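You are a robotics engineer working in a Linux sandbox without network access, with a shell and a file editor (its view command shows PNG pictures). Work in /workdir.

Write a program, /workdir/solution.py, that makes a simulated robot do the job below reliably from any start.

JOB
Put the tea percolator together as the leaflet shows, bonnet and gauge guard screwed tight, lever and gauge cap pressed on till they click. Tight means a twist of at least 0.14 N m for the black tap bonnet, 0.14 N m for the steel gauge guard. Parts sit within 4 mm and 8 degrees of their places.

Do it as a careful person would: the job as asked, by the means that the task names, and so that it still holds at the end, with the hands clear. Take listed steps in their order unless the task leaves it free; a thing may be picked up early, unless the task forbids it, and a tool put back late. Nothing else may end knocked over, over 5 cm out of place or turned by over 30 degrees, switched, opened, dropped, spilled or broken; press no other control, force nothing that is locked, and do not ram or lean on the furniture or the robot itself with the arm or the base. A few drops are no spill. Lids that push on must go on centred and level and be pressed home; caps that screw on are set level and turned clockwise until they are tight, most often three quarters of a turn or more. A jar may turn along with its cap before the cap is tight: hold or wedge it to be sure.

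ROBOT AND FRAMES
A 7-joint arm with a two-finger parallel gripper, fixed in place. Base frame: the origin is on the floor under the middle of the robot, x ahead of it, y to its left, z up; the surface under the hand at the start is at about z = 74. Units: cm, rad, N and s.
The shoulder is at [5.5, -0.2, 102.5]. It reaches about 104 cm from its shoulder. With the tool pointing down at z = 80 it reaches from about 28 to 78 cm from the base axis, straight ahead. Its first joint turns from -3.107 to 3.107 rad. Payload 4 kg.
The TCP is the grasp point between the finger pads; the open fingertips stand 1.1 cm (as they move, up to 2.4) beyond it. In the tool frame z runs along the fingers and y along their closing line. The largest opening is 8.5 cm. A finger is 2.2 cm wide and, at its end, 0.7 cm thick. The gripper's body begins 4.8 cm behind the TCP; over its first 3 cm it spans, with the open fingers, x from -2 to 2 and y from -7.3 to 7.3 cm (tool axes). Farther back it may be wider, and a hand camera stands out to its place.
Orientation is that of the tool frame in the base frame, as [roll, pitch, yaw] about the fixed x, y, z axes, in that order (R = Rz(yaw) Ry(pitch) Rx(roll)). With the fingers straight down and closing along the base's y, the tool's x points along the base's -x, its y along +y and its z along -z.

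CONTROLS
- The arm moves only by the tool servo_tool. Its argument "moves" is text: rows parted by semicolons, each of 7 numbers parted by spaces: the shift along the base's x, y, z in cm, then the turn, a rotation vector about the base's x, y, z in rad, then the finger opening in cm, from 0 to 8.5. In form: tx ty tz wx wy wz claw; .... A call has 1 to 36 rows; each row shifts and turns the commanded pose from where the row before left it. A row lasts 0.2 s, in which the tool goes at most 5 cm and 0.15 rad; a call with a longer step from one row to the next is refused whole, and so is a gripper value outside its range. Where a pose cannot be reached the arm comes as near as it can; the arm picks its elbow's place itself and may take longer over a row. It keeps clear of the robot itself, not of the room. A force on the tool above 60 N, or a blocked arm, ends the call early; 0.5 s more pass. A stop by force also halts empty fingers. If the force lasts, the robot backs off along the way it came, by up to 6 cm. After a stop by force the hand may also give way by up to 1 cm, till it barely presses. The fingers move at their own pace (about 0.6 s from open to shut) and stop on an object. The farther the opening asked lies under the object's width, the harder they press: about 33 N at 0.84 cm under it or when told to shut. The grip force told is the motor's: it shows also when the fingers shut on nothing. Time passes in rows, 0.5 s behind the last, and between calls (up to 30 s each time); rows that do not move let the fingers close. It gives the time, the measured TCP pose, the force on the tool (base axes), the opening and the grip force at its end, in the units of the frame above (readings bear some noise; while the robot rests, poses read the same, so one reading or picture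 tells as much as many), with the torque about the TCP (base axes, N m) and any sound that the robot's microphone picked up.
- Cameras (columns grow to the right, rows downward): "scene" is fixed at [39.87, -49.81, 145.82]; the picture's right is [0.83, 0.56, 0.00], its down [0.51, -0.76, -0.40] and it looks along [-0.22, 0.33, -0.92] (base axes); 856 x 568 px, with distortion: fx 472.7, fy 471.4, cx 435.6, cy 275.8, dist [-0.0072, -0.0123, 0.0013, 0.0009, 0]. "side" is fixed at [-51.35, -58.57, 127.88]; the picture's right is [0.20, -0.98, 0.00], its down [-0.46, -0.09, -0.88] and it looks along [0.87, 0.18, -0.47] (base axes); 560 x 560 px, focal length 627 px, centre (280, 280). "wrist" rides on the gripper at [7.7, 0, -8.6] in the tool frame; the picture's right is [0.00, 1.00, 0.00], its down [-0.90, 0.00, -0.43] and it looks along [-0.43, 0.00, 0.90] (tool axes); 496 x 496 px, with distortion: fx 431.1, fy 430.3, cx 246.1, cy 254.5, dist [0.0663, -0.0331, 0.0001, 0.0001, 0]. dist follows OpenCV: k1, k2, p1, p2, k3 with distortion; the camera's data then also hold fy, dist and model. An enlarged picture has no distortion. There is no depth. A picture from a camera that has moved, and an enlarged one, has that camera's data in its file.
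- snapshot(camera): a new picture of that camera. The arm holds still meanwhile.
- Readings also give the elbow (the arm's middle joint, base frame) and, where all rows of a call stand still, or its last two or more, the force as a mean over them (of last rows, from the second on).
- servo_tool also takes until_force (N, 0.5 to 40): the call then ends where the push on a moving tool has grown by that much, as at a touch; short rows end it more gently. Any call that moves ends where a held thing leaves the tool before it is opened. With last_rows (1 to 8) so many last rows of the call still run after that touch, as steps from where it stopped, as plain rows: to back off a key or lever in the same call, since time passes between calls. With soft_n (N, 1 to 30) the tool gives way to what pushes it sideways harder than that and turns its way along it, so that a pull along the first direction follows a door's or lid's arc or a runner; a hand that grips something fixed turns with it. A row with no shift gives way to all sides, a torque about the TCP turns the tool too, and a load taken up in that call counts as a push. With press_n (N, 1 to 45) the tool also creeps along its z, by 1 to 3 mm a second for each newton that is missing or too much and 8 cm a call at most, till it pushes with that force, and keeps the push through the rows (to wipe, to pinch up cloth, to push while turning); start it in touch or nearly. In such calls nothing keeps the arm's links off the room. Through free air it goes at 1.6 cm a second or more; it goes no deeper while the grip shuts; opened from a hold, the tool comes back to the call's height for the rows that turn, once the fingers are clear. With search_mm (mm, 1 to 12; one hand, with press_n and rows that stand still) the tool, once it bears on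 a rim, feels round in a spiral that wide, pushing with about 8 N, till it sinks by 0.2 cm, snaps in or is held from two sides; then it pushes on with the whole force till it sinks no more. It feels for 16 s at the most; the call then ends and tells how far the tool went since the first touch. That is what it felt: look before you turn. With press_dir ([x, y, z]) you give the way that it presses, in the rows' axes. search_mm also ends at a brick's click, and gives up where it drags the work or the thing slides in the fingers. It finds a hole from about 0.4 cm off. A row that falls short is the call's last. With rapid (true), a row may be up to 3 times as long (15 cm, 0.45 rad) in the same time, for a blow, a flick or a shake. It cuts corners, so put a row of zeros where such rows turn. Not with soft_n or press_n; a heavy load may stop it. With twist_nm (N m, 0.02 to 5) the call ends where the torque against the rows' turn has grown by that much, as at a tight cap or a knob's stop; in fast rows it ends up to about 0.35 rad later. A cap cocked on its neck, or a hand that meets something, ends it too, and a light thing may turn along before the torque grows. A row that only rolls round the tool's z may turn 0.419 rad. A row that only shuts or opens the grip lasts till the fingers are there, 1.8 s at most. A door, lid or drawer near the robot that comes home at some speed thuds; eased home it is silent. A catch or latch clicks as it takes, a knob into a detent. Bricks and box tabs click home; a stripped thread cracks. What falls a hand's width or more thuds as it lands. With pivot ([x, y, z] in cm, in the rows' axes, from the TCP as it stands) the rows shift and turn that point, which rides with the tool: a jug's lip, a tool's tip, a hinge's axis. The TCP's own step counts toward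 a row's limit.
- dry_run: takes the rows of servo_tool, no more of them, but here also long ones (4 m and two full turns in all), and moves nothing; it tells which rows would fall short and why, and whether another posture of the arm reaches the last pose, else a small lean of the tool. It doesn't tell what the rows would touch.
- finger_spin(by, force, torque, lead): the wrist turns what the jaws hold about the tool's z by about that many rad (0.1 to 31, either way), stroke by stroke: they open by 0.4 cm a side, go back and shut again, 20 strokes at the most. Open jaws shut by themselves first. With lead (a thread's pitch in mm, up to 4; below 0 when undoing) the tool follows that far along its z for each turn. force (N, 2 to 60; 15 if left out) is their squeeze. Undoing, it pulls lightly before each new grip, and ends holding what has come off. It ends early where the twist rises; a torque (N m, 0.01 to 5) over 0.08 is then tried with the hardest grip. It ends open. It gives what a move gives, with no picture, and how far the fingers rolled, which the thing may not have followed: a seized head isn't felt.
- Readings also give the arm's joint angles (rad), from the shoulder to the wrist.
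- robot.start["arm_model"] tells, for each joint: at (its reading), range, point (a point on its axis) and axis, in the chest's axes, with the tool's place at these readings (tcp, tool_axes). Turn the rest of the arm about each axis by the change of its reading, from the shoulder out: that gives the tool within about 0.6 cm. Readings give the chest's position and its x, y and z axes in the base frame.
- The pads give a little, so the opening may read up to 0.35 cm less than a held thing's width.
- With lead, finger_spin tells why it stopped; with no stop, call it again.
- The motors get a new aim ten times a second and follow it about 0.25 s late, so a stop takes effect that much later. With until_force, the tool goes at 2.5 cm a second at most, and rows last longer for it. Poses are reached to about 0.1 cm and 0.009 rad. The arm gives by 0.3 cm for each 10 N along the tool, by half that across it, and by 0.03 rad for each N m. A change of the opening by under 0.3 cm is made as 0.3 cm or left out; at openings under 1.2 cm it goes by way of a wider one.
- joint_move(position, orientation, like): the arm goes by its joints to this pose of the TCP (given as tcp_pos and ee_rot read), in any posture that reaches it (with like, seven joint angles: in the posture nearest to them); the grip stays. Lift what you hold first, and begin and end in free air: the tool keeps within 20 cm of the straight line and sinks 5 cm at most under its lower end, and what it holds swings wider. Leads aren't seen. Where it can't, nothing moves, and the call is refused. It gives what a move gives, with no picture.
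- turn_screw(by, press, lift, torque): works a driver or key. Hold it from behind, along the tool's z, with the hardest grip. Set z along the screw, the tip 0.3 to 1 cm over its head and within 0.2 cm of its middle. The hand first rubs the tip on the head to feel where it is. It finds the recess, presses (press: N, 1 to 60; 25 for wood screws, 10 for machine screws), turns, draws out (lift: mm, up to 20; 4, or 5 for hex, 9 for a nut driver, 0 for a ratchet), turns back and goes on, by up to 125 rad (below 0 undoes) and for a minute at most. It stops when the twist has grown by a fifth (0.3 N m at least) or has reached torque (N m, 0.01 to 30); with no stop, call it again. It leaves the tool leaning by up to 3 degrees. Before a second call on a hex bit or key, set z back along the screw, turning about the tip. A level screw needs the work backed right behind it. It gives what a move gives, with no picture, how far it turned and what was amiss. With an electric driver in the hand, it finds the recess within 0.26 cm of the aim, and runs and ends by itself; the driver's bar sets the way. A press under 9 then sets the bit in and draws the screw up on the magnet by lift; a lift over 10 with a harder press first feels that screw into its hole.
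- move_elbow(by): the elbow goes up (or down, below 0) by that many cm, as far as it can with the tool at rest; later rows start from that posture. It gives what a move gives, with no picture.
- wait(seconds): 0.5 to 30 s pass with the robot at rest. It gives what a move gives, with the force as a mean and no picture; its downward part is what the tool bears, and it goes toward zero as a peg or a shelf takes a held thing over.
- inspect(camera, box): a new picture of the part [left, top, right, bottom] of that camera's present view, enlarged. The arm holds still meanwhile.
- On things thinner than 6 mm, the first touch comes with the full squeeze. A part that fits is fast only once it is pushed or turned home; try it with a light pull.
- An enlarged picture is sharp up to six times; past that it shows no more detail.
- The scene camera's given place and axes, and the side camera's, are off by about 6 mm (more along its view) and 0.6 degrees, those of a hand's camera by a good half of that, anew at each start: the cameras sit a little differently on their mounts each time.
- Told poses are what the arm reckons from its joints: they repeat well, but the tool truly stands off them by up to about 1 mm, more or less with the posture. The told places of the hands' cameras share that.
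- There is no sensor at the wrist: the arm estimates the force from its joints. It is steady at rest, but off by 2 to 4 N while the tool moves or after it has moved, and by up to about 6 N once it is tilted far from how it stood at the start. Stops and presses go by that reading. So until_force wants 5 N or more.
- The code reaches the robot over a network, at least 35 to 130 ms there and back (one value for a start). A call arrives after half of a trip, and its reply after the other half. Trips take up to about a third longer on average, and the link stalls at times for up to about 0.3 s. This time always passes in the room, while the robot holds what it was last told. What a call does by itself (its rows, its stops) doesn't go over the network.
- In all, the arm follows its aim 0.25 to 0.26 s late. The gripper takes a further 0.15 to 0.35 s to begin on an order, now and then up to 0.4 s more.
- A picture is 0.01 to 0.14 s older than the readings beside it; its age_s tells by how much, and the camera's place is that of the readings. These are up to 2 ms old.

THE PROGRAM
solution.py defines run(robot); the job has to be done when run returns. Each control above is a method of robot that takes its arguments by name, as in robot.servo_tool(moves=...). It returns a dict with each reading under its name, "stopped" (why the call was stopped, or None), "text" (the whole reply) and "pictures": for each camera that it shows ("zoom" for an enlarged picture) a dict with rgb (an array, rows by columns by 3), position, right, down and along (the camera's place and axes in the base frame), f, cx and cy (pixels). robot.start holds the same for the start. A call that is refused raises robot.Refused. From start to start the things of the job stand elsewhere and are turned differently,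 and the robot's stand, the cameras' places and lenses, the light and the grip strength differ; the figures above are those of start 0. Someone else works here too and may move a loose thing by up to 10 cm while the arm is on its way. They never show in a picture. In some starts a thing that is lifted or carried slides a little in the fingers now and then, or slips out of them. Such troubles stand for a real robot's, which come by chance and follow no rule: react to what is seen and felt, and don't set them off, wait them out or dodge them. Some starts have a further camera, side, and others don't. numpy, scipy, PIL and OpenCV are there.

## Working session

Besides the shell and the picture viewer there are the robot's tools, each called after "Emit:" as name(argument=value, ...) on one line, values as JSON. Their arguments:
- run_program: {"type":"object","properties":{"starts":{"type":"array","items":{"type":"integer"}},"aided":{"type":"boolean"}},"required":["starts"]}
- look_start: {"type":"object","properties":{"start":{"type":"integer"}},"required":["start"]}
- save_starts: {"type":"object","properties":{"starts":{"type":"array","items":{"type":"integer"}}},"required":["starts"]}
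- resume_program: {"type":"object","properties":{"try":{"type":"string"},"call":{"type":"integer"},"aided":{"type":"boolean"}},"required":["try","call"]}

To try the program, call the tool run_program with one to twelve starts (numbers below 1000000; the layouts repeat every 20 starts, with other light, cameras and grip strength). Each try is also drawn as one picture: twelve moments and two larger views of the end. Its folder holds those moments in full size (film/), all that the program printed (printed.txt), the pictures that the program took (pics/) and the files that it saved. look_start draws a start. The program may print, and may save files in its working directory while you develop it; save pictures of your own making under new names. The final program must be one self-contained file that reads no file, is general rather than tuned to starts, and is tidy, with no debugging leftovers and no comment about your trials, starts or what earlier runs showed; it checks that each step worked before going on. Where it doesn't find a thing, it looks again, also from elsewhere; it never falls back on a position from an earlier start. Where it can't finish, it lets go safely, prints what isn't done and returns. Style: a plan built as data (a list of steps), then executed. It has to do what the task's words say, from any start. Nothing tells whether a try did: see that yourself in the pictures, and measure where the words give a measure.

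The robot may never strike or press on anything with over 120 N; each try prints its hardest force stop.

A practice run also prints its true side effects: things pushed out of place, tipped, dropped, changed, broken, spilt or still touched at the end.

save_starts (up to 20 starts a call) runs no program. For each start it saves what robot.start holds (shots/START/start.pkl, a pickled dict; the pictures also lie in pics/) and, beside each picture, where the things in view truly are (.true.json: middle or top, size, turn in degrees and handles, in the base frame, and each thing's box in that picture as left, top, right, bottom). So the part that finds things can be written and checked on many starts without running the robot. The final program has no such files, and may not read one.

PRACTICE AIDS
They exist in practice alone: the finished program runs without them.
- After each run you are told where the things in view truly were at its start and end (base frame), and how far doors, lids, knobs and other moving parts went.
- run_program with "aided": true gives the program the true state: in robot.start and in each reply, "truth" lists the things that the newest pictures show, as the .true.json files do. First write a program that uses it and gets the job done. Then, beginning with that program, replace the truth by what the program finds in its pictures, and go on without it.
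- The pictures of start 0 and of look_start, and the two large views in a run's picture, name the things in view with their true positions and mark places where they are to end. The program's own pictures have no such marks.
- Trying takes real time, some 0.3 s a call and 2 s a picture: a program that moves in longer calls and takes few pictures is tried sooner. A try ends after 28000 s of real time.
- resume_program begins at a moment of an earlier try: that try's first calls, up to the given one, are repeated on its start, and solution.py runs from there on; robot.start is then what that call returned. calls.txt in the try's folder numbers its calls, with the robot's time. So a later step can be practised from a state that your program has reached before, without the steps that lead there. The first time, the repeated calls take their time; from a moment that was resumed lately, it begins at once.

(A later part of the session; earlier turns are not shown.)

```bash
cd /workdir; cat src/f_job.py; cat dev/load.py dev/mont.py
```

```text
@dataclass
class Step:
    """One step of the leaflet. Heights are those of the part's foot over the table."""
    part: str
    site: float             # where along the pipe it goes
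    guide: str              # the part that it goes into or onto; none for the body itself
    mouth: float            # the height at which it meets its place
    seat: float             # the height at which it is home
    grip: float             # how far over its foot the fingertips are
    width: float            # its width there
    squeeze: float          # how much narrower than that the fingers are told to shut
    finish: str = 'set'
    push: float = 0.


PLAN = [
    Step('drip pan', TAP, '', 1.2, .6, .85, 5.6, .9),
    Step('valve cup', TAP, '', 12.2, 10.2, 2.2, 1.94, .5),
    Step('plunger', TAP, 'valve cup', 13.2, 11, 3.2, .8, .5),
    Step('bonnet', TAP, 'plunger', 14.4, 11.2, .6, 4, .9, 'screw'),
    Step('lever', TAP, 'plunger', 16.6, 14, 3.2, .98, .9, 'click', 24),
    Step('seal', GAUGE, '', 11.85, 11.2, .85, 1.2, .4),
    Step('guard', GAUGE, '', 12.8, 10.8, 8, 2.06, .9, 'screw'),
    Step('tube', GAUGE, 'guard', 19.8, 12.8, 7.3, 1.2, .4),
    Step('cap', GAUGE, 'guard', 21.4, 18.9, .3, 2.8, .9, 'click', 16),
    Step('stem', POT, '', 8.9, 8, 10.8, 1, .9),
    Step('basket', POT, 'stem', 20.8, 15.5, 2, 1.8, .9),
    Step('cover', POT, 'basket', 20.8, 18.9, .9, 2.16, .9),
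    Step('lid', POT, '', 22.5, 21.7, 3, 3.15, .9, 'set', 8),
]
RINGS = {TAP: (1.19, 1.595, 12.2), GAUGE: (.775, 1., 11.85), POT: (2.89, 3.3, 8.9)}
TABLE, TRAY = 74., .4
THREAD, PITCH = .6, .2


class Job:
    def __init__(self, robot):
        self.robot, self.arm = robot, Arm(robot)
        self.body, self.sites = None, {}
        self.loose, self.fitted = {}, {}
        self.held = None

    # Getting about

    def things(self, but=None):
        return [thing for name, thing in {**self.loose, **self.fitted}.items() if name != but] + [self.body]

    def obstacles(self, near, but=None):
        points = np.vstack([thing.skin() for thing in self.things(but)])
        return points[np.linalg.norm((points - near)[:, :2], axis=1) < 18]

    def cruise(self):
        """The TCP's height at which the hand and what it holds pass over everything."""
        top = max([TABLE + RIM] + [thing.p[2] + thing.shape.height for thing in self.fitted.values()])
        return top + 3.5 + max(2.4, self.held.p[2] if self.held else 0)

    def travel(self, p, R, opening=None):
        arm, height = self.arm, self.cruise()
        if arm.p[2] < height - .5:
            arm.move(arm.within_reach(np.r_[arm.p[:2], height], arm.R), opening=opening)
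        elif opening is not None:
            arm.move(opening=opening)
        arm.jump(arm.within_reach(np.r_[p[:2], max(p[2], height)], R), R)
        if np.linalg.norm(arm.p - p) > .3:
            arm.move(p, R)

    def look_down(self, point, height):
        p, R = self.arm.overhead(np.r_[point[:2], TABLE + height])
        self.travel(self.arm.within_reach(p, R), R, 8.5)

    # Finding the body

    def find_body(self):
        scene = Shot(self.robot.snapshot(camera='scene')['pictures']['scene'])
        rim = circle(7.6, RIM - .1, 240)
        guesses = [p for p, _, _ in Area([scene], (40, 0), 60, .2).candidates(rim, TABLE, 1)]
        guesses += [turn(azimuth * UP) @ (50, 0, 0) for azimuth in (0, -.7, .7, -1.4, 1.4)]
        for guess in guesses:
            for _ in range(2):
                self.look_down(guess * (1 - 7 / np.hypot(*guess[:2])), 46)
                shot = self.arm.snapshot()
                (p, _, score), = Area([shot], shot.eye, 22, .08).candidates(rim, TABLE, 1)
                moved, guess = np.linalg.norm((p - guess)[:2]), p
                if moved < 4 or score < .5:
                    break
            poses = [Thing(BODY, p, turn(yaw * UP)) for yaw in np.radians(np.arange(0, 360, 1.5))]
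            shares = [shot.match(placed(BODY.edges, body.p, body.R), 2)[2].mean() for body in poses]
            body, share = find_near([shot], poses[np.argmax(shares)], .2, spin=.03)
            LOG.say('body', score, max(shares), np.sort(shares)[-12], share, body.p, np.degrees(heading(body.R[:, 0])))  #DEV
            LOG.draw([shot], [placed(seen_edges(body, shot), body.p, body.R)], 'body')  #DEV
            if score > .5 and share > .4:
                self.body = body
                self.sites = {site: body.p + site * body.R[:, 0] for site in RINGS}
                return
        raise Trouble('the body is not found')

    def measure_site(self, site):
        """Finds a socket, or the well, from close by."""
        arm, (inner, outer, height) = self.arm, RINGS[site]
        ring = self.sites[site] + height * UP
        if site == POT:
            self.look_down(ring, 42)
        else:
            self.travel(ring + 9 * UP, self.best_azimuth(ring + 9 * UP, 3., (np.pi / 2, -np.pi / 2)), 8.5 if site == TAP else 4)
        shot = arm.zoom(ring, outer + .8)
        found, score = find_ring([shot], ring, inner, outer, .6)
        LOG.say('site', site, found, found - ring, score)  #DEV
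        LOG.draw([shot], [placed(np.vstack([circle(inner, 0), circle(outer, 0)]), found)], 'site')  #DEV
        self.sites[site] = found - height * UP

    def best_azimuth(self, p, opening, offsets, but=None):
        """The hand's turn at p, among the offsets from the pipe's heading, with most room and an easy wrist."""
        points, pipe = self.obstacles(p, but), heading(self.body.R[:, 0])
        return tool(max((pipe + offset for offset in offsets), key=lambda azimuth: min(room(points, p, tool(azimuth), opening), 1.2)
                        - .2 * abs(wrap(azimuth - self.arm.outward(p)))))

    # Finding the parts

    def survey(self, centre):
        side = self.body.R[:, 0]
        shots = []
        for offset in (5, -5):
            self.look_down(centre + offset * side, 41)
            shots.append(self.arm.panorama())
        for step in PLAN:
            t = LOG.true(step.part)
            if t and step.part not in self.fitted and t['n'] > LOG.n - 12:
                self.loose[step.part] = Thing(SHAPES[step.part], np.r_[t['centre'][:2], t['foot_top_z'][0]], turn(np.radians(t['yaw'] + 90) * UP))

    # Taking a part

    def grips(self, step):
        """The ways to hold a part: the tool's place and turn in the part's frame."""
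        tip = fingertip(step.width)
        if step.part == 'drip pan':
            ways = [(tool(-end * np.pi / 2, -lean), np.array([0, end * out, step.grip + tip * np.cos(lean) + 1.1 * np.sin(lean)]), end, lean)
                    for end in (1, -1) for out in (3.6, 4., 4.4) for lean in np.radians([10, 14, 18, 24, 30])]
            return [(p + (0, end * tip * np.sin(lean), 0), R) for R, p, end, lean in ways]
        turns = (90, 270) if step.part == 'lever' else range(0, 360, 15)
        return [((step.grip + tip) * UP, tool(np.radians(azimuth))) for azimuth in turns]

    def merit(self, thing, grip, opening, points, wanted=1.2):
        p, R = thing.p + thing.R @ grip[0], thing.R @ grip[1]
        wrist = abs(wrap(heading(R[:, 0]) - self.arm.outward(p)))
        space = min(room(points, p + rise * UP, R, opening) for rise in (0, 4, 8)) if len(points) else wanted
        return min(space, wanted) - .05 * wrist - 3 * (wrist > 2.6)

    def goals(self, step, thing):
        """The poses in which the part may end: any turn for a round one, the nearer for lever and pan."""
        p, R = self.sites[step.site] + step.seat * UP, self.body.R
        if step.part in ('drip pan', 'lever'):
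            return [Thing(thing.shape, p, R if R[:, 0] @ thing.R[:, 0] > 0 else turn(np.pi * UP) @ R)]
        return [Thing(thing.shape, p, turn(np.radians(yaw) * UP) @ thing.R) for yaw in range(0, 360, 15)]

    def choose(self, step):
        """The grip and the goal that leave the hand most room at both ends."""
        thing, opening = self.loose[step.part], min(step.width + 1.6, 8.5)
        here, there = self.obstacles(thing.p, step.part), self.obstacles(self.sites[step.site], step.part)
        grips, goals, known, options = self.grips(step), self.goals(step, thing), {}, []
        for grip in grips:
            taking = self.merit(thing, grip, opening, here)
            for goal in goals:
                key = tuple(np.round(np.r_[goal.R @ grip[0], (goal.R @ grip[1]).ravel()], 2))
                if key not in known:
                    known[key] = self.merit(goal, grip, step.width + .8, there if step.part != 'drip pan' else there[:0], .8)
                    if step.part == 'drip pan':
                        known[key] = min(known[key], room(there[there[:, 2] > TABLE + 3], goal.p + goal.R @ grip[0], goal.R @ grip[1], opening) - .3)
                roll = np.linalg.norm(turn_between(thing.R, goal.R))
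                options.append((taking + known[key] - .03 * roll, taking, known[key], grip, goal))
        best = max(options, key=lambda option: option[0])
        LOG.say('choose', step.part, best[1], best[2], best[3][0], np.degrees(heading((thing.R @ best[3][1])[:, 0])), np.degrees(heading((best[4].R @ best[3][1])[:, 0])), np.degrees(np.arccos(-best[3][1][2, 2])))  #DEV
        return best[3:]

    def examine(self, name, thing, span, earlier=(), rise=.01):
        """Takes a close picture of a thing and fits its pose."""
        shots = [*earlier, self.arm.zoom(thing.skin(), span + .3)]
        spin = .05 if name in ('drip pan', 'lever') else 1e-4
        found, share = find_near(shots[::-1], thing, span, self.things(name), rise, spin)
        LOG.say('examine', name, found.p, found.p - thing.p, np.degrees(heading(found.R[:, 0])), share, 'true', LOG.true(name) and [LOG.true(name)[k] for k in ('centre', 'yaw', 'tilt')])  #DEV
        LOG.draw(shots[-1:], [placed(seen_edges(found, shots[-1], self.things(name)), found.p, found.R)], name)  #DEV
        return found, share, shots

    def take(self, step):
        arm, name = self.arm, step.part
        grip, goal = self.choose(step)
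        thing = self.loose[name]
        R, back = thing.R @ grip[1], thing.shape.height - grip[0][2] + 7
        self.travel(thing.p + thing.R @ grip[0] + back * UP, R, min(step.width + 1.6, 8.5))
        thing, share, shots = self.examine(name, thing, .7)
        t = LOG.true(name)  #DEV
        if np.linalg.norm(thing.p[:2] - t['centre'][:2]) > .4: raise Trouble('not where it was')  #DEV
        arm.move(thing.p + thing.R @ grip[0], thing.R @ grip[1], step=2.5, rest=1)
        self.examine(name, thing, .3, shots, .3)
        t = LOG.true(name)  #DEV
        if np.linalg.norm(thing.p[:2] - t['centre'][:2]) > .4: raise Trouble('not where it was')  #DEV
        arm.move(opening=step.width - step.squeeze, rest=4)
        p = (thing.p - arm.p) @ arm.R * (1, 0, 1)
        self.held = Thing(thing.shape, p, arm.R.T @ thing.R)
        del self.loose[name]
        self.in_hand(name)
        arm.move(arm.aim_p + 3 * UP, step=1.5)
        return goal

    def in_hand(self, name):
        arm = self.arm
        held = Thing(self.held.shape, arm.p + arm.R @ self.held.p, arm.R @ self.held.R)
        shot = arm.zoom(held.skin(), 1.)

        def pose(x, _=None):
            return held.p + arm.R @ x[:3], turn(arm.R[:, 1] * x[3]) @ held.R

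        x, share = fit([shot], lambda x, _: seen_edges(Thing(held.shape, *pose(x)), shot), pose, np.zeros(4), (.2, .03, .2, .02), (14, 8, 4, 2))
        t = LOG.true(name)  #DEV
        LOG.say('in hand', name, x, share, 'true offset', t and (t['centre'] - held.middle) @ arm.R, t and t['tilt'], 'w', arm.width)  #DEV
        LOG.draw([shot], [placed(seen_edges(Thing(held.shape, *pose(x)), shot), *pose(x))], 'held')  #DEV
        if t and (np.linalg.norm(t['centre'] - held.middle) > .3 or t['tilt'] > 2):  #DEV
            LOG.say('SLID', name, t); self.robot.snapshot(camera='scene'); arm.snapshot(); LOG.say(LOG.true(name))  #DEV
            R = Rotation.from_euler('z', 0).as_matrix()  #DEV
            if np.linalg.norm(t['centre'] - held.middle) > 3 or t['n'] < LOG.n - 2: raise Trouble('lost')  #DEV
            self.held.p = self.held.p + (t['centre'] - held.middle) @ arm.R  #DEV

    # Fitting a part

    def pose_for(self, p, R):
        """The tool's pose that puts the held part's foot at p, turned by R."""
        R = R @ self.held.R.T
        return p - R @ self.held.p, R

    def foot(self):
        return self.arm.p + self.arm.R @ self.held.p

    def insert(self, step, goal):
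        arm, site = self.arm, self.sites[step.site]
        guide = np.r_[self.fitted[step.guide].p[:2], site[2]] if step.guide else site
        entry = guide + (step.mouth + .4) * UP
        if step.part == 'drip pan':
            p, R = self.pose_for(entry, goal.R)
            aside = np.r_[(p - entry)[:2], 0]
            aside *= 9 / np.linalg.norm(aside)
            self.travel(p + aside + 6 * UP, R)
            self.in_hand(step.part)
            arm.move(self.pose_for(entry + aside, goal.R)[0], step=2)
            arm.move(*self.pose_for(entry, goal.R), step=1., until_force=8)
        else:
            self.travel(*self.pose_for(entry + 3 * UP, goal.R))
            self.in_hand(step.part)
            arm.move(*self.pose_for(entry, goal.R), step=1.5, rest=1)
        arm.settle(*self.pose_for(entry, goal.R))
        stop = step.seat + THREAD * (step.finish == 'screw')
        end = (site if step.finish == 'screw' else guide) + (stop - (.1 if step.part in ('valve cup', 'seal') else .5)) * UP
        arm.heard.clear()
        arm.move(arm.aim_p + end - entry, step=.3, until_force=6)
        LOG.say('touch', step.part, self.foot() - site, stop)  #DEV
        if self.foot()[2] - site[2] > stop + .3:
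            arm.move(rest=20, press_n=10, search_mm=4)
            self.relax()
            LOG.say('SEARCHED', step.part, self.foot() - site, stop)  #DEV
            arm.move(arm.aim_p + (end - self.foot()) * UP, step=.3, until_force=6)
            LOG.say('touch', step.part, self.foot() - site, stop)  #DEV
        if step.finish == 'screw':
            self.screw(step)
        elif step.push:
            arm.move(rest=8, press_n=step.push)
            LOG.say('pressed', step.part, self.foot() - site, arm.heard)  #DEV
            self.relax()

    def relax(self):
        """Takes back the push that the arm still exerts."""
        self.arm.aim_p = self.arm.p - .03 * max(self.arm.force[2] - 1.5, 0) * UP
        self.arm.move(self.arm.p)

    def roll(self, angle, swing, lead=0., **options):
        """Turns the hand about the vertical, following a thread of pitch `lead`; tells how far it got."""
        arm, before, n = self.arm, self.arm.q[6], int(np.ceil(abs(angle) / swing))
        reply = arm.send([[0, 0, lead * angle / (2 * np.pi) / n, 0, 0, angle / n, arm.opening]] * n, **options)
        return arm.q[6] - before, bool(reply['stopped'])

    def screw(self, step):
        arm, site, total = self.arm, self.sites[step.site], 0.
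        start = arm.p[2]
        while total < 5.5 * 2 * np.pi:
            room_left = arm.q[6] + 2.8
            if room_left < .8:
                arm.move(opening=step.width + .9, rest=3)
                self.roll(2.75 - arm.q[6], .41)
                arm.settle(np.r_[site[:2], max(arm.aim_p[2], start - THREAD)], tool(heading(arm.R[:, 0])))
                arm.move(opening=0, rest=3)
                continue
            left = THREAD / PITCH * 2 * np.pi - total
            if left > 1.2:
                got, stopped = self.roll(-min(room_left, left - .9), .3, PITCH, twist_nm=.3)
            else:
                got, stopped = self.roll(-min(room_left, 1.6), .05, PITCH, twist_nm=.35)
            total -= got
            LOG.say('stroke', got, stopped, total / 2 / np.pi, arm.p[2] - start)  #DEV
            if stopped:
                got, stopped = self.roll(-.3, .02, twist_nm=.35)
                total -= got
                LOG.say('confirm', got, stopped, total / 2 / np.pi)  #DEV
                if stopped and got > -.06:
                    return

    def release(self, step, goal):
        arm = self.arm
        arm.move(opening=step.width + 1., rest=3)
        self.held = None
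        thing = self.fitted[step.part] = Thing(goal.shape, self.sites[step.site] + step.seat * UP, goal.R)
        if step.part == 'drip pan':
            arm.move(arm.aim_p + 1.5 * UP)
            arm.move(arm.aim_p + np.r_[(arm.p - thing.p)[:2] * 1.8, 2])
        else:
            arm.move(np.r_[arm.aim_p[:2], thing.p[2] + thing.shape.height + 6])
            if step.site == GAUGE and abs(arm.R[:, 0] @ self.body.R[:, 1]) < .9:
                p = thing.p + (thing.shape.height + 9) * UP
                self.travel(p, self.best_azimuth(p, arm.opening, (np.pi / 2, -np.pi / 2)))
        self.fitted[step.part], share, _ = self.examine(step.part, thing, .5)

    def run(self):
        self.arm.calibrate()
        self.find_body()
        for side in (-1, 1):
            self.survey(self.body.p + self.body.R @ (4.3, 28 * side, 0))
        self.measure_site(TAP)
        for step in PLAN:
            if not step.guide and step.part != 'drip pan' and step.part in ('seal', 'stem'):
                self.measure_site(step.site)
            for attempt in range(3):
                LOG.say('STEP', step.part, attempt, 'real', time.time() - LOG.t0)  #DEV
                last = self.loose[step.part].p
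                try:
                    goal = self.take(step)
                    self.insert(step, goal)
                    self.release(step, goal)
                    break
                except Trouble as why:
                    print(step.part, why); LOG.say('TROUBLE', why)
                    self.held = None
                    self.survey(last)
                    self.robot.snapshot(camera='scene')
                    t = LOG.true(step.part); print(t)
                    if t['tilt'] > 5 or step.part not in self.loose: return
        self.travel(self.arm.p + 8 * UP, self.arm.R)


def run(robot):
    robot = LOG.wrap(robot)  #DEV
    Job(robot).run()
    print('real', round(time.time() - LOG.t0))  #DEV
import os, json, glob, sys
for f in ('a_base','z_log','b_shapes','c_vision','c2_search','d_arm'):
    exec(open(f'/workdir/src/{f}.py').read())
LOG.quiet=True
def show(ims, cols=4, name='m'):
    h = max(i.shape[0] for i in ims); w = max(i.shape[1] for i in ims); cols=min(cols,len(ims))
    M = np.zeros((h * ((len(ims) + cols - 1) // cols), w * cols, 3), np.uint8)
    for k, i in enumerate(ims): M[k // cols * h:k // cols * h + i.shape[0], k % cols * w:k % cols * w + i.shape[1]] = i
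    cv2.imwrite(f'/workdir/pics/{name}.png', M[..., ::-1])
def draw(shot, E, scale=1, gamma=.7, rad=7):
    im = (255 * (np.clip(shot.rgb,0,255) / 255) ** gamma).astype(np.uint8); im = cv2.resize(im, None, fx=scale, fy=scale, interpolation=cv2.INTER_CUBIC)
    if len(E):
      for u in (shot.pixels(E[:, :3]) + .5) * scale - .5:
        if np.abs(u).max() < 5000: cv2.circle(im, tuple(np.round(u * 8).astype(int)), rad, (0, 255, 0), -1, cv2.LINE_AA, 3)
    return im
def truth(k):
    T={}
    for f in glob.glob(f'/workdir/shots/{k%20}/pics/*.true.json'):
        for t in json.load(open(f))['things']: T[t['name'].split()[-1]]=t
    return T
def true_body(k):
    t=truth(k)['percolator']; R=turn(np.radians(t['yaw']+270)*UP); return Thing(BODY,np.r_[t['centre'][:2],74]-R[:,0]*6.75,R)
import sys
from PIL import Image, ImageDraw
def mont(files,out,cols=3,size=None):
    ims=[Image.open(f).convert('RGB') for f in files]
    if size: ims=[i.resize((size,int(size*i.height/i.width)),Image.LANCZOS) for i in ims]
    w=max(i.width for i in ims); h=max(i.height for i in ims)
    cols=min(cols,len(ims))
    M=Image.new('RGB',(cols*w,((len(ims)+cols-1)//cols)*h))
    for k,(i,f) in enumerate(zip(ims,files)):
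        M.paste(i,((k%cols)*w,(k//cols)*h)); ImageDraw.Draw(M).text(((k%cols)*w+3,(k//cols)*h+3),'/'.join(f.replace('/pics','').split('/')[-2:])[:-4],fill=(255,255,0))
    M.save(out)
if __name__=='__main__':
    mont(sys.argv[3:],'/workdir/pics/m.png',int(sys.argv[1]),int(sys.argv[2]) or None)
```

```bash
cd /workdir; ls runs; ls runs/014_start0 | head -100; cat runs/014_start0/printed.txt | tail -30; python3 dev/mont.py 2 800 runs/014_start0/pano*.jpg
```

```text
002_start1
003_start1
004_start1
005_start1
005_start17
005_start3
006_start1
007_start1
008_start1
009_start1
010_start1
011_start1
012_start1
013_start1
014_start0
calls.txt
film
film.png
log.txt
o006_calib.jpg
o010_body.jpg
o038_site.jpg
o042_drip_pan.jpg
o044_drip_pan.jpg
o046_held.jpg
o051_held.jpg
o060_drip_pan.jpg
o064_valve_cup.jpg
o066_valve_cup.jpg
o068_held.jpg
o073_held.jpg
o078_valve_cup.jpg
o082_plunger.jpg
o084_plunger.jpg
o086_held.jpg
o091_held.jpg
o100_plunger.jpg
o104_bonnet.jpg
o106_bonnet.jpg
o108_held.jpg
o113_held.jpg
o144_bonnet.jpg
o148_lever.jpg
o150_lever.jpg
o152_held.jpg
o157_held.jpg
o164_lever.jpg
o168_site.jpg
o172_seal.jpg
o174_seal.jpg
o176_held.jpg
o181_held.jpg
o189_seal.jpg
o193_guard.jpg
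o195_guard.jpg
o197_held.jpg
o202_held.jpg
o281_guard.jpg
o285_tube.jpg
o287_tube.jpg
o289_held.jpg
o294_held.jpg
o305_tube.jpg
o309_cap.jpg
o311_cap.jpg
o313_held.jpg
o318_held.jpg
o327_cap.jpg
o330_site.jpg
o334_stem.jpg
o336_stem.jpg
o338_held.jpg
o343_held.jpg
o348_stem.jpg
o352_basket.jpg
o354_basket.jpg
o356_held.jpg
o361_held.jpg
o366_basket.jpg
o370_cover.jpg
o372_cover.jpg
o374_held.jpg
o379_held.jpg
o384_cover.jpg
o388_lid.jpg
o390_lid.jpg
o392_held.jpg
o396_held.jpg
o403_lid.jpg
pano016.jpg
pano022.jpg
pano028.jpg
pano034.jpg
pics
printed.txt
shots.pkl
solution.py
real 500
```

View /workdir/start0/pics/000_scene.png

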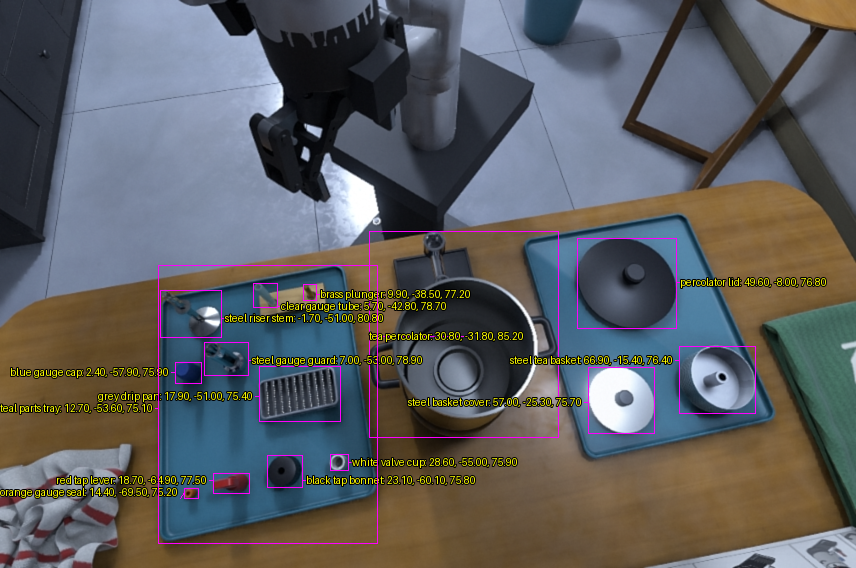

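View /workdir/pics/m.png

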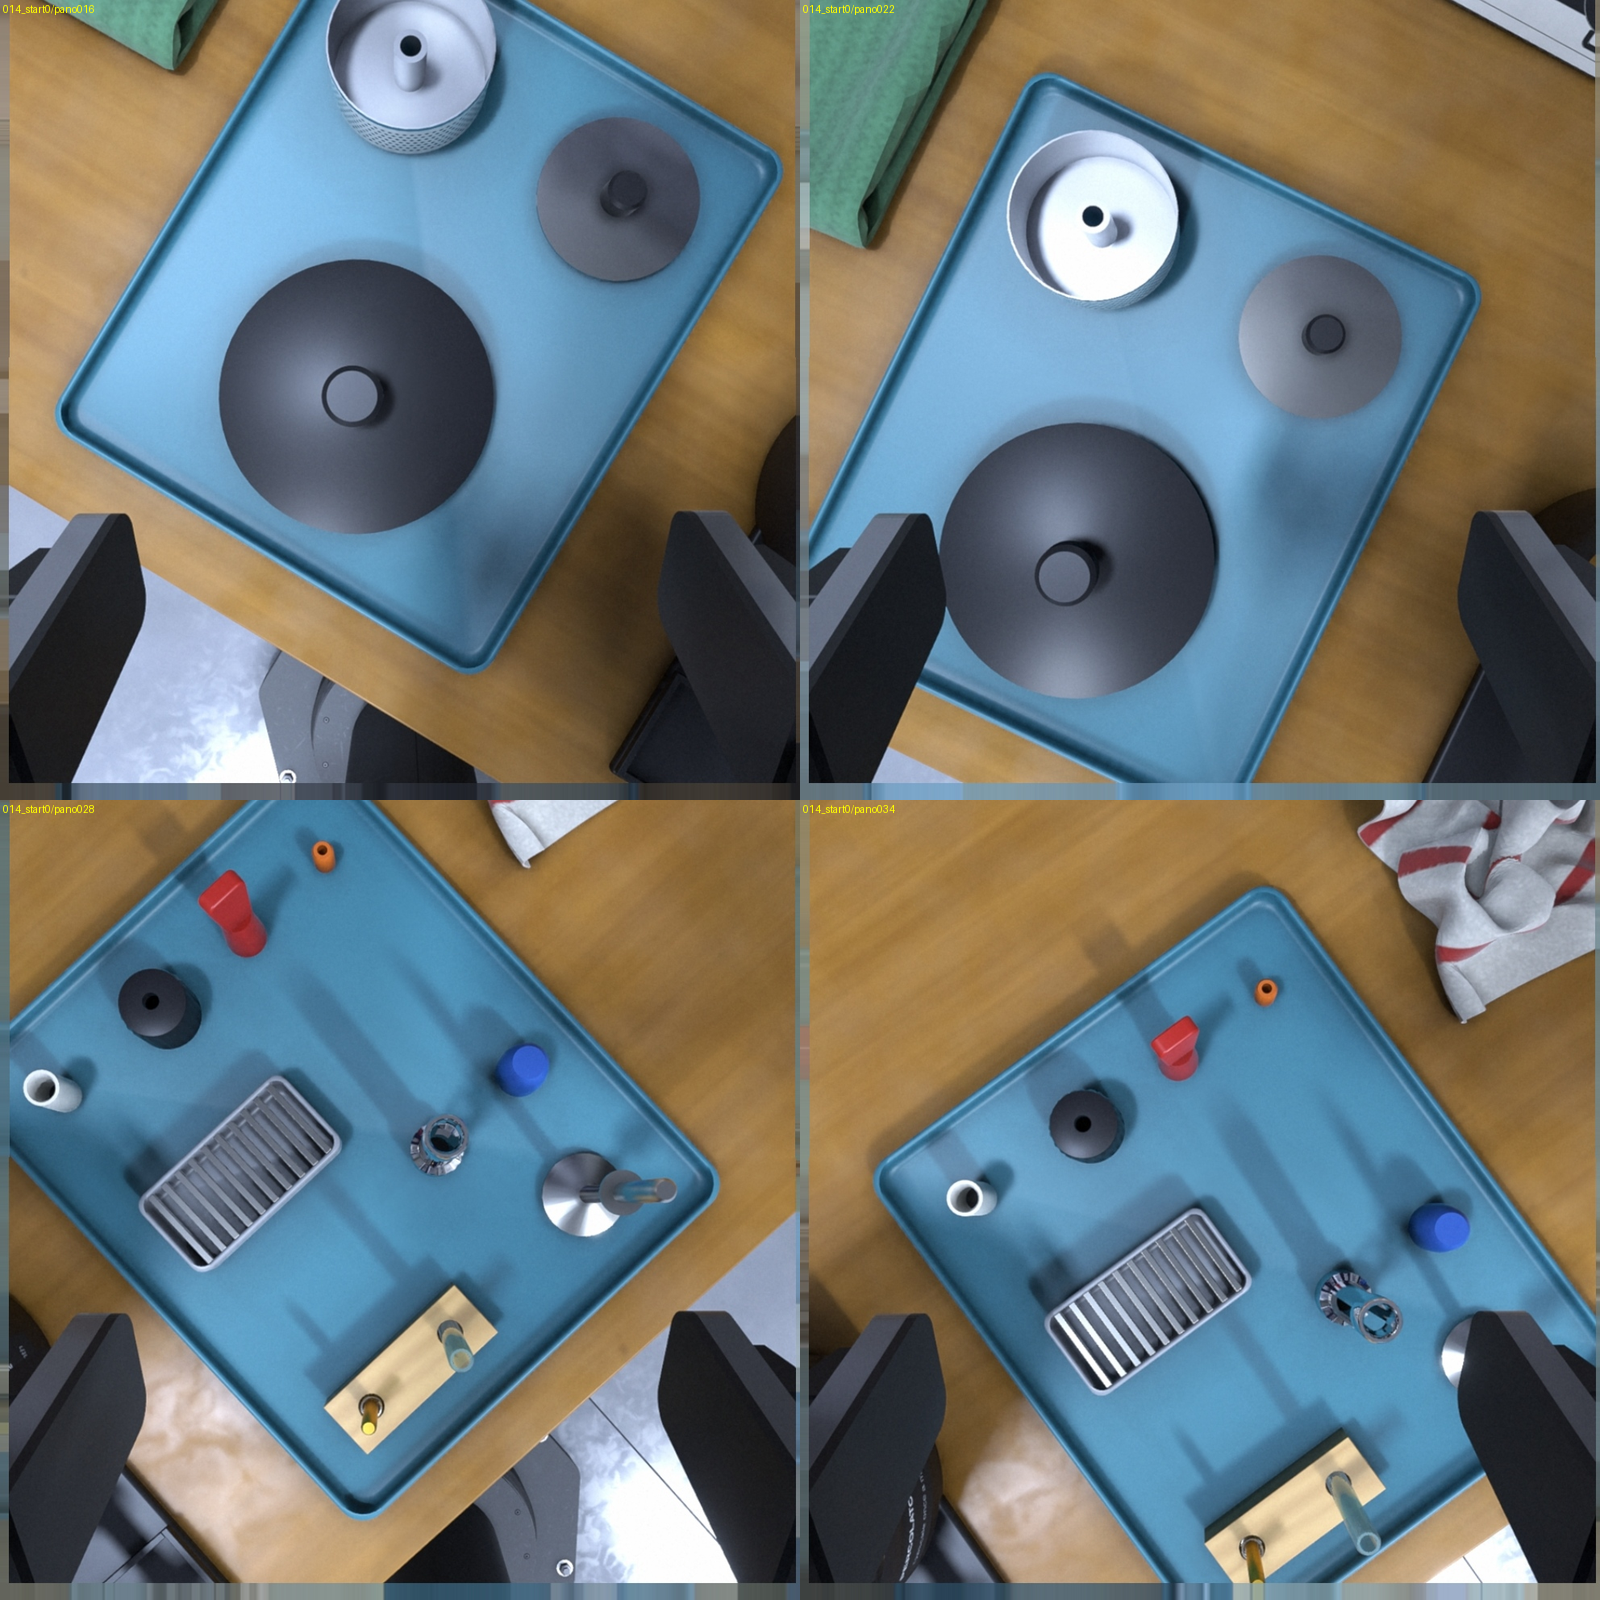

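```bash
cd /workdir; awk '/STEP guard/,/STEP tube/' runs/014_start0/log.txt | grep -v MOVED | cut -c1-250 | sed -n 18,62p
```

```text
touch guard [ 0.088 -0.011 11.398] 11.4
   #205 servo 9 {'twist_nm': 0.3} [ 27.31 -28.23  95.75] err [0.   0.01 0.04] [-0.001 -0.003  0.005] F [1.4, 2.1, -0.7] M [-0.03, -0.12, 0.07] w 2.03 33.0 q7 -2.09 t 325.6
stroke -1.979 False 0.315 -0.05
   #206 servo 4  [ 27.21 -28.27  95.76] err [-0.1  -0.03  0.05] [-0.001 -0.005  0.   ] F [-0.6, 0.6, 0.3] M [-0.03, -0.21, -0.12] w 2.96 0.1 q7 -2.09 t 327.2 | None ['mean force: [-0.17, 0.81, 0.21]']
   #207 servo 12  [ 27.22 -28.29  95.72] err [-0.09 -0.05  0.01] [-0.003 -0.002  0.003] F [-0.7, -0.1, -0.5] M [-0.15, -0.15, 0.12] w 2.96 0.0 q7 1.06 t 331.5
   #208 servo 4  [ 27.35 -28.26  95.71] err [ 0.04 -0.02 -0.  ] [-0.003  0.     0.002] F [1.2, -1.5, -0.3] M [0.01, -0.23, 0.16] w 2.09 33.2 q7 1.06 t 333.3 | None ['mean force: [0.63, -1.39, -0.31]']
   #209 servo 13 {'twist_nm': 0.3} [ 27.23 -28.26  95.56] err [-0.08 -0.02 -0.03] [ 0.001 -0.006 -0.004] F [-1.8, -0.7, 1.6] M [0.0, -0.27, -0.02] w 2.03 32.9 q7 -1.47 t 336.9
stroke -2.531 False 0.718 -0.24
   #210 servo 5 {'twist_nm': 0.3} [ 27.25 -28.15  95.54] err [-0.06  0.09 -0.01] [-0.    -0.004  0.   ] F [-0.1, 2.1, 0.8] M [0.01, -0.39, -0.08] w 2.03 32.7 q7 -2.36 t 338.5
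stroke -0.887 False 0.859 -0.26
   #211 servo 4  [ 27.22 -28.18  95.55] err [-0.09  0.06 -0.  ] [-0.    -0.004  0.   ] F [-1.1, 0.3, -0.2] M [-0.05, -0.22, -0.15] w 2.96 0.1 q7 -2.36 t 340.4 | None ['mean force: [-0.68, 0.81, 0.05]']
   #212 servo 13  [ 27.17 -28.25  95.57] err [-0.14 -0.01  0.02] [-0.002 -0.003 -0.003] F [0.3, 0.5, 0.7] M [-0.11, 0.04, 0.03] w 2.96 0.0 q7 1.1 t 345.1
   #213 servo 2  [ 27.31 -28.26  95.54] err [-0.1   0.01  0.01] [-0.004 -0.002  0.002] F [0.0, 0.8, 1.2] M [-0.21, 0.0, 0.08] w 2.96 0.0 q7 1.1 t 346.1
   #214 servo 4  [ 27.33 -28.26  95.55] err [-0.08  0.01  0.02] [-0.004 -0.002  0.002] F [0.7, 0.5, 1.4] M [-0.22, -0.09, 0.08] w 2.09 32.6 q7 1.1 t 347.7 | None ['mean force: [0.4, 0.58, 1.25]']
   #215 servo 13 {'twist_nm': 0.3} [ 27.29 -28.24  95.34] err [-0.12  0.04 -0.07] [-0.001 -0.002 -0.005] F [-3.3, 0.8, -0.1] M [-0.04, -0.08, 0.07] w 2.03 32.8 q7 -1.61 t 351.4
stroke -2.711 False 1.29 -0.46
   #216 servo 4 {'twist_nm': 0.3} [ 27.3  -28.17  95.34] err [-0.11  0.1  -0.03] [-0.002 -0.006 -0.004] F [-4.6, 3.3, -1.7] M [-0.22, -0.02, -0.02] w 2.03 32.3 q7 -2.34 t 353.0
stroke -0.731 False 1.407 -0.46
   #217 servo 4  [ 27.3  -28.16  95.34] err [-0.11  0.11 -0.03] [-0.003 -0.004 -0.006] F [-2.5, 0.9, -1.8] M [-0.22, -0.28, 0.04] w 2.96 0.0 q7 -2.35 t 355.6 | None ['mean force: [-2.82, 0.99, -2.19]']
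   #218 servo 13  [ 27.39 -28.31  95.38] err [-0.02 -0.04  0.01] [-0.002 -0.     0.005] F [-0.6, 0.6, 0.8] M [-0.19, -0.11, 0.07] w 2.96 0.1 q7 1.05 t 360.1
   #219 servo 2  [ 27.23 -28.25  95.34] err [-0.07  0.   -0.02] [-0.003  0.003 -0.004] F [-1.3, 0.6, 1.0] M [-0.19, -0.19, 0.03] w 2.96 0.1 q7 1.05 t 361.2
   #220 servo 4  [ 27.33 -28.31  95.4 ] err [ 0.03 -0.06  0.04] [-0.004  0.001 -0.004] F [1.8, -0.7, 0.9] M [-0.29, -0.13, -0.02] w 2.09 32.9 q7 1.05 t 363.0 | None ['mean force: [0.87, -0.32, 0.94]']
   #221 servo 13 {'twist_nm': 0.3} [ 27.31 -28.22  95.23] err [ 0.01  0.03 -0.01] [ 0.    -0.005 -0.002] F [0.7, 0.5, 0.2] M [0.09, -0.17, 0.05] w 2.09 32.8 q7 -1.57 t 368.1
stroke -2.626 False 1.825 -0.57
   #222 servo 5 {'twist_nm': 0.3} [ 27.3  -28.21  95.21] err [0.   0.04 0.01] [-0.002 -0.009 -0.001] F [2.0, 2.1, -0.8] M [-0.24, -0.07, 0.11] w 2.09 33.0 q7 -2.43 t 370.1
stroke -0.852 False 1.96 -0.59
   #223 servo 4  [ 27.24 -28.25  95.2 ] err [-0.06  0.    0.  ] [ 0.001 -0.001 -0.003] F [-0.6, 0.0, 0.2] M [-0.14, -0.08, 0.11] w 2.96 0.0 q7 -2.43 t 371.9 | None ['mean force: [0.02, 0.29, -0.37]']
   #224 servo 13  [ 27.22 -28.2   95.2 ] err [-0.08  0.05  0.  ] [-0.004 -0.002  0.005] F [-1.7, -1.0, 1.7] M [-0.01, -0.3, 0.07] w 2.96 0.1 q7 1.15 t 376.5
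   #225 servo 2  [ 27.27 -28.29  95.17] err [-0.08  0.05 -0.03] [-0.006  0.003 -0.005] F [-2.0, -0.3, 1.3] M [-0.11, -0.29, 0.07] w 2.96 0.1 q7 1.14 t 377.5
   #226 servo 4  [ 27.31 -28.31  95.19] err [-0.04  0.03 -0.01] [-0.007  0.001 -0.005] F [1.0, -1.2, 1.6] M [-0.12, -0.2, 0.03] w 2.09 32.9 q7 1.14 t 379.4 | None ['mean force: [-0.06, -0.87, 1.5]']
   #227 servo 14 {'twist_nm': 0.3} [ 27.2  -28.28  95.14] err [-0.15  0.05  0.07] [ 0.009 -0.006  2.857] F [-0.7, 0.4, 0.4] M [-0.05, -0.2, -0.11] w 2.03 32.8 q7 0.45 t 381.1 | stopped in row 5: the torque grew by the amount asked []
stroke -0.691 True 2.07 -0.66
   #228 servo 15 {'twist_nm': 0.35} [ 27.2  -28.26  95.14] err [0.   0.02 0.  ] [-0.     0.     0.176] F [-1.7, 0.5, 0.5] M [-0.2, -0.3, 0.24] w 2.03 33.1 q7 0.36 t 384.4 | stopped in row 8: the torque grew by the amount asked []
confirm -0.091 True 2.085
   #229 servo 11 {'twist_nm': 0.3} [ 27.27 -28.2   95.07] err [0.07 0.06 0.03] [0.002 0.002 0.005] F [-1.1, 2.2, 4.3] M [-0.21, 0.04, 0.21] w 2.03 33.1 q7 -1.89 t 388.5
stroke -2.249 False 2.443 -0.73
   #230 servo 4 {'twist_nm': 0.3} [ 27.32 -28.2   95.02] err [0.12 0.06 0.01] [ 0.002 -0.003  0.001] F [0.6, 2.3, 0.9] M [-0.04, -0.22, 0.19] w 2.03 33.2 q7 -2.63 t 389.9
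stroke -0.739 False 2.56 -0.78
   #231 servo 4  [ 27.23 -28.25  95.04] err [0.03 0.01 0.03] [ 0.002 -0.003  0.001] F [-0.4, 0.5, -0.1] M [-0.11, -0.09, 0.09] w 2.96 0.1 q7 -2.62 t 391.6 | None ['mean force: [-0.21, 0.87, 0.12]']
   #232 servo 14  [ 27.22 -28.29  94.99] err [ 0.02 -0.03 -0.02] [ 0.002 -0.003 -0.003] F [-1.1, 0.5, -0.4] M [-0.17, -0.21, 0.06] w 2.96 0.0 q7 1.25 t 396.5
   #233 servo 2  [ 27.31 -28.26  95.17] err [ 0.06 -0.   -0.05] [0.    0.    0.005] F [-1.9, 1.2, -0.8] M [-0.36, -0.38, -0.09] w 2.96 0.0 q7 1.25 t 397.5
   #234 servo 4  [ 27.35 -28.27  95.19] err [ 0.1  -0.01 -0.03] [-0.001 -0.001 -0.005] F [-0.2, 0.3, 0.0] M [-0.3, -0.35, -0.02] w 2.09 32.8 q7 1.25 t 399.4 | None ['mean force: [-0.81, 0.72, -0.37]']
   #235 servo 7 {'twist_nm': 0.3} [ 27.22 -28.31  95.07] err [-0.03 -0.05 -0.09] [-0.     0.004  1.057] F [-1.7, -0.8, 0.3] M [-0.12, -0.31, 0.05] w 2.09 32.7 q7 0.83 t 401.2 | stopped in row 5: the torque grew by the amount asked []
stroke -0.419 True 2.627 -0.73
   #236 servo 15 {'twist_nm': 0.35} [ 27.24 -28.28  95.06] err [ 0.02  0.03 -0.01] [ 0.002 -0.001  0.004] F [-1.9, 1.0, 1.5] M [-0.18, -0.32, 0.21] w 2.09 32.8 q7 0.6 t 406.1
```

```bash
cd /workdir; awk '/STEP bonnet/,/STEP lever/' runs/014_start0/log.txt | grep -v MOVED | cut -c1-230 | sed -n 18,62p; cat shots/0/pics/000_scene.true.json | python3 -c "
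import json,sys
for t in json.load(sys.stdin)['things']: print(t)" | cut -c1-330
```

```text
touch bonnet [ 0.054 -0.001 11.88 ] 11.8
   #116 servo 8 {'twist_nm': 0.3} [ 23.05 -23.96  88.66] err [ 0.06 -0.07  0.02] [-0.003 -0.003  0.003] F [-1.2, -2.4, -0.1] M [-0.12, -0.47, -0.01] w 3.83 26.4 q7 -2.04 t 164.1
stroke -1.466 False 0.233 -0.05
   #117 servo 4  [ 23.01 -23.92  88.63] err [ 0.02 -0.03 -0.01] [ 0.002 -0.004  0.001] F [-1.6, 0.1, 0.6] M [-0.14, -0.29, 0.02] w 4.93 0.0 q7 -2.04 t 165.9 | None ['mean force: [-1.53, -0.44, 0.43]']
   #118 servo 12  [ 23.01 -23.92  88.61] err [ 0.02 -0.03 -0.03] [ 0.    -0.009  0.009] F [-1.0, 1.0, 0.6] M [-0.22, -0.16, 0.04] w 4.93 0.0 q7 0.88 t 170.1
   #119 servo 2  [ 22.92 -23.97  88.66] err [-0.01 -0.03 -0.01] [-0.005 -0.007  0.005] F [-1.2, 1.3, 1.9] M [-0.27, -0.17, 0.07] w 4.93 0.1 q7 0.88 t 171.3
   #120 servo 4  [ 23.03 -24.01  88.7 ] err [ 0.1  -0.07  0.03] [-0.004 -0.01   0.005] F [-0.1, -1.6, 1.4] M [-0.27, -0.31, 0.13] w 3.92 32.9 q7 0.88 t 172.9 | None ['mean force: [-0.34, -0.59, 1.66]']
   #121 servo 13 {'twist_nm': 0.3} [ 22.95 -23.96  88.5 ] err [ 0.02 -0.02 -0.05] [ 0.002  0.001 -0.003] F [0.5, -1.7, 0.6] M [0.13, 0.14, 0.02] w 3.89 31.1 q7 -1.42 t 176.3
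stroke -2.296 False 0.599 -0.21
   #122 servo 5 {'twist_nm': 0.3} [ 22.97 -23.87  88.48] err [ 0.04  0.07 -0.03] [ 0.001 -0.001 -0.001] F [0.8, 5.6, -0.3] M [-0.42, 0.21, 0.08] w 3.89 31.3 q7 -2.3 t 178.3
stroke -0.884 False 0.739 -0.23
   #123 servo 4  [ 22.97 -23.86  88.48] err [ 0.04  0.08 -0.03] [ 0.001 -0.001 -0.005] F [0.1, 1.5, 0.1] M [-0.3, 0.04, 0.05] w 4.87 0.0 q7 -2.3 t 180.6 | None ['mean force: [0.05, 1.61, 0.22]']
   #124 servo 13  [ 22.95 -23.97  88.46] err [ 0.02 -0.03 -0.05] [-0.001 -0.006  0.008] F [-0.9, -0.9, 1.9] M [-0.07, -0.11, 0.12] w 4.87 0.1 q7 1.0 t 185.0
   #125 servo 4  [ 23.02 -23.98  88.48] err [ 0.09 -0.04 -0.03] [ 0.001 -0.007  0.006] F [1.8, -1.1, 1.3] M [-0.2, -0.25, 0.08] w 3.97 32.9 q7 1.0 t 186.8 | None ['mean force: [1.0, -0.87, 1.71]']
   #126 servo 13 {'twist_nm': 0.3} [ 22.99 -23.94  88.34] err [ 0.06  0.   -0.05] [ 0.005 -0.003  0.002] F [0.5, 0.0, 0.4] M [-0.1, -0.16, 0.02] w 3.97 32.7 q7 -1.45 t 190.3
stroke -2.445 False 1.129 -0.37
   #127 servo 5 {'twist_nm': 0.3} [ 22.98 -23.92  88.31] err [ 0.05  0.02 -0.03] [-0.001 -0.005  0.001] F [-1.2, 0.5, 1.4] M [-0.07, 0.14, 0.15] w 3.97 32.5 q7 -2.36 t 192.0
stroke -0.911 False 1.274 -0.4
   #128 servo 4  [ 22.98 -23.93  88.32] err [ 0.05  0.01 -0.02] [-0.001 -0.005  0.003] F [-2.0, -0.5, 1.2] M [-0.02, -0.29, 0.07] w 4.87 0.0 q7 -2.36 t 193.6 | None ['mean force: [-1.9, -0.46, 1.33]']
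   #129 servo 13  [ 22.89 -23.98  88.32] err [-0.04 -0.04 -0.02] [-0.006 -0.005  0.006] F [-1.4, 0.1, 0.5] M [-0.14, -0.26, 0.05] w 4.87 0.1 q7 0.92 t 198.0
   #130 servo 4  [ 23.02 -24.04  88.35] err [ 0.09 -0.1   0.01] [-0.006 -0.005  0.006] F [-0.3, -1.9, 3.3] M [-0.32, -0.32, 0.0] w 4.0 32.7 q7 0.92 t 199.8 | None ['mean force: [-0.43, -1.25, 2.25]']
   #131 servo 13 {'twist_nm': 0.3} [ 23.   -23.96  88.19] err [ 0.07 -0.02 -0.03] [ 0.005  0.004 -0.002] F [-1.4, -0.2, 0.4] M [-0.25, -0.15, -0.05] w 4.0 32.6 q7 -1.51 t 203.2
stroke -2.438 False 1.662 -0.52
   #132 servo 5 {'twist_nm': 0.3} [ 22.99 -23.94  88.16] err [ 0.06  0.   -0.02] [ 0.    -0.007  0.003] F [-2.3, 0.1, 2.9] M [-0.13, -0.33, 0.03] w 4.0 32.6 q7 -2.37 t 204.9
stroke -0.852 False 1.797 -0.55
   #133 servo 4  [ 22.99 -23.94  88.16] err [ 0.06  0.   -0.02] [ 0.    -0.007  0.005] F [-2.1, 0.2, 2.9] M [-0.15, -0.37, 0.06] w 4.87 0.1 q7 -2.36 t 206.7 | None ['mean force: [-2.03, 0.26, 2.91]']
   #134 servo 13  [ 22.97 -24.01  88.11] err [ 0.04 -0.07 -0.07] [-0.002 -0.007  0.004] F [-0.3, 0.5, 0.3] M [-0.29, -0.04, 0.09] w 4.87 0.1 q7 0.9 t 211.1
   #135 servo 4  [ 23.02 -24.01  88.12] err [ 0.09 -0.07 -0.06] [-0.003 -0.006  0.002] F [1.1, -0.5, -0.2] M [-0.22, -0.3, 0.07] w 3.97 32.6 q7 0.9 t 212.9 | None ['mean force: [0.89, -0.37, 0.05]']
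   #136 servo 13 {'twist_nm': 0.3} [ 22.86 -23.89  88.02] err [-0.07  0.05 -0.05] [0.005 0.002 2.088] F [-2.0, 0.1, 0.5] M [0.05, -0.34, -0.08] w 4.0 33.1 q7 -0.14 t 215.0 | stopped in row 7: the torque grew by the amount asked []
stroke -1.043 True 1.963 -0.69
   #137 servo 15 {'twist_nm': 0.35} [ 22.88 -23.87  88.02] err [0.02 0.02 0.  ] [ 0.002 -0.     0.159] F [-2.0, 1.4, 1.0] M [-0.09, -0.17, 0.15] w 4.0 32.6 q7 -0.24 t 218.4 | stopped in row 8: the torque grew by the amount asked [
confirm -0.102 True 1.979
   #138 servo 9 {'twist_nm': 0.3} [ 22.91 -23.89  88.02] err [ 0.03 -0.02  0.08] [-0.002 -0.005  2.489] F [-2.2, 0.1, -0.1] M [0.21, -0.33, -0.15] w 3.97 32.7 q7 -0.28 t 219.3 | stopped in row 2: the torque grew by the amount aske
stroke -0.036 True 1.985 -0.69
   #139 servo 15 {'twist_nm': 0.35} [ 22.97 -23.9   88.02] err [ 0.06 -0.01  0.  ] [-0.002  0.003  0.056] F [-0.9, -0.3, -0.7] M [-0.01, -0.17, -0.09] w 3.89 33.2 q7 -0.49 t 224.1 | stopped in row 14: the torque grew by the amount
confirm -0.21 True 2.019
   #140 servo 8 {'twist_nm': 0.3} [ 22.99 -23.86  88.01] err [0.02 0.04 0.06] [ 0.001 -0.002  2.293] F [0.2, 2.2, -0.3] M [-0.22, -0.11, 0.07] w 3.83 33.1 q7 -0.48 t 225.0 | stopped in row 2: the torque grew by the amount asked []
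stroke 0.009 True 2.017 -0.7
   #141 servo 15 {'twist_nm': 0.35} [ 23.   -23.86  88.  ] err [ 0.01  0.   -0.01] [-0.001  0.002  0.285] F [-0.4, 0.7, 0.3] M [-0.18, -0.08, 0.15] w 3.89 32.4 q7 -0.49 t 226.2 | stopped in row 3: the torque grew by the amount ask
confirm -0.014 True 2.019
   #142 servo 4  [ 23.   -23.86  88.01] err [0.   0.   0.01] [0. 0. 0.] F [-0.6, 0.6, 0.1] M [-0.21, -0.06, 0.12] w 4.99 0.1 q7 -0.49 t 228.0 | None ['mean force: [-0.61, 0.53, 0.16]']
   #143 servo 2  [ 22.97 -23.78  93.74] err [-0.03  0.08  0.01] [-0.002 -0.001 -0.001] F [-0.8, -0.8, 1.1] M [0.02, -0.08, -0.09] w 4.99 0.0 q7 -0.31 t 229.1
examine bonnet [ 23.036 -23.891  85.218] [0.089 0.082 0.022] -44.0 0.753 true [[23.1, -24.0, 86.6], -134.0, 0]
STEP lever 0 real 150.68
{'name': 'tea percolator', 'centre': [30.8, -31.8, 85.2], 'size': [21.9, 29.3, 22.5], 'yaw': -135.0, 'tilt': 0, 'foot_top_z': [74.0, 96.5], 'box': [369, 231, 558, 437]}
{'name': 'white valve cup', 'centre': [28.6, -55.0, 75.9], 'size': [1.9, 1.9, 3.0], 'yaw': -134.0, 'tilt': 0, 'foot_top_z': [74.4, 77.4], 'box': [330, 454, 348, 470]}
{'name': 'brass plunger', 'centre': [9.9, -38.5, 77.2], 'size': [1.2, 1.2, 5.6], 'yaw': -134.0, 'tilt': 0, 'foot_top_z': [74.4, 80.0], 'box': [303, 284, 316, 300]}
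{'name': 'orange gauge seal', 'centre': [14.4, -69.5, 75.2], 'size': [1.2, 1.2, 1.6], 'yaw': -134.0, 'tilt': 0, 'foot_top_z': [74.4, 76.0], 'box': [184, 488, 198, 498]}
{'name': 'clear gauge tube', 'centre': [5.7, -42.8, 78.7], 'size': [1.2, 1.2, 8.6], 'yaw': -134.0, 'tilt': 0, 'foot_top_z': [74.4, 83.0], 'box': [253, 283, 277, 307]}
{'name': 'steel riser stem', 'centre': [-1.7, -51.0, 80.8], 'size': [4.8, 4.8, 12.8], 'yaw': -134.0, 'tilt': 0, 'foot_top_z': [74.4, 87.2], 'box': [160, 290, 221, 337]}
{'name': 'steel tea basket', 'centre': [66.9, -15.4, 76.4], 'size': [9.1, 9.1, 4.0], 'yaw': -135.0, 'tilt': 0, 'foot_top_z': [74.4, 78.4], 'box': [679, 346, 755, 413]}
{'name': 'steel basket cover', 'centre': [57.0, -25.3, 75.7], 'size': [9.4, 9.4, 2.6], 'yaw': -135.0, 'tilt': 0, 'foot_top_z': [74.4, 77.0], 'box': [588, 367, 654, 433]}
{'name': 'percolator lid', 'centre': [49.6, -8.0, 76.8], 'size': [15.6, 15.6, 4.9], 'yaw': -135.0, 'tilt': 0, 'foot_top_z': [74.4, 79.3], 'box': [577, 238, 676, 328]}
{'name': 'grey drip pan', 'centre': [17.9, -51.0, 75.4], 'size': [11.0, 5.6, 2.0], 'yaw': -134.0, 'tilt': 0, 'foot_top_z': [74.4, 76.4], 'box': [259, 366, 340, 421]}
{'name': 'black tap bonnet', 'centre': [23.1, -60.1, 75.8], 'size': [4.0, 4.0, 2.8], 'yaw': -134.0, 'tilt': 0, 'foot_top_z': [74.4, 77.2], 'box': [267, 455, 302, 487]}
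{'name': 'red tap lever', 'centre': [18.7, -64.9, 77.5], 'size': [2.5, 2.3, 6.2], 'yaw': -134.0, 'tilt': 0, 'foot_top_z': [74.4, 80.6], 'box': [213, 473, 249, 493]}
{'name': 'steel gauge guard', 'centre': [7.0, -53.0, 78.9], 'size': [3.0, 3.0, 9.0], 'yaw': -134.0, 'tilt': 0, 'foot_top_z': [74.4, 83.4], 'box': [204, 342, 248, 375]}
{'name': 'blue gauge cap', 'centre': [2.4, -57.9, 75.9], 'size': [2.8, 2.8, 3.1], 'yaw': -134.0, 'tilt': 0, 'foot_top_z': [74.4, 77.5], 'box': [175, 362, 201, 383]}
{'name': 'teal parts tray', 'centre': [12.7, -53.6, 75.1], 'size': [29.0, 35.0, 2.2], 'yaw': -134.0, 'tilt': 0, 'foot_top_z': [74.0, 76.2], 'box': [158, 265, 377, 543]}
```

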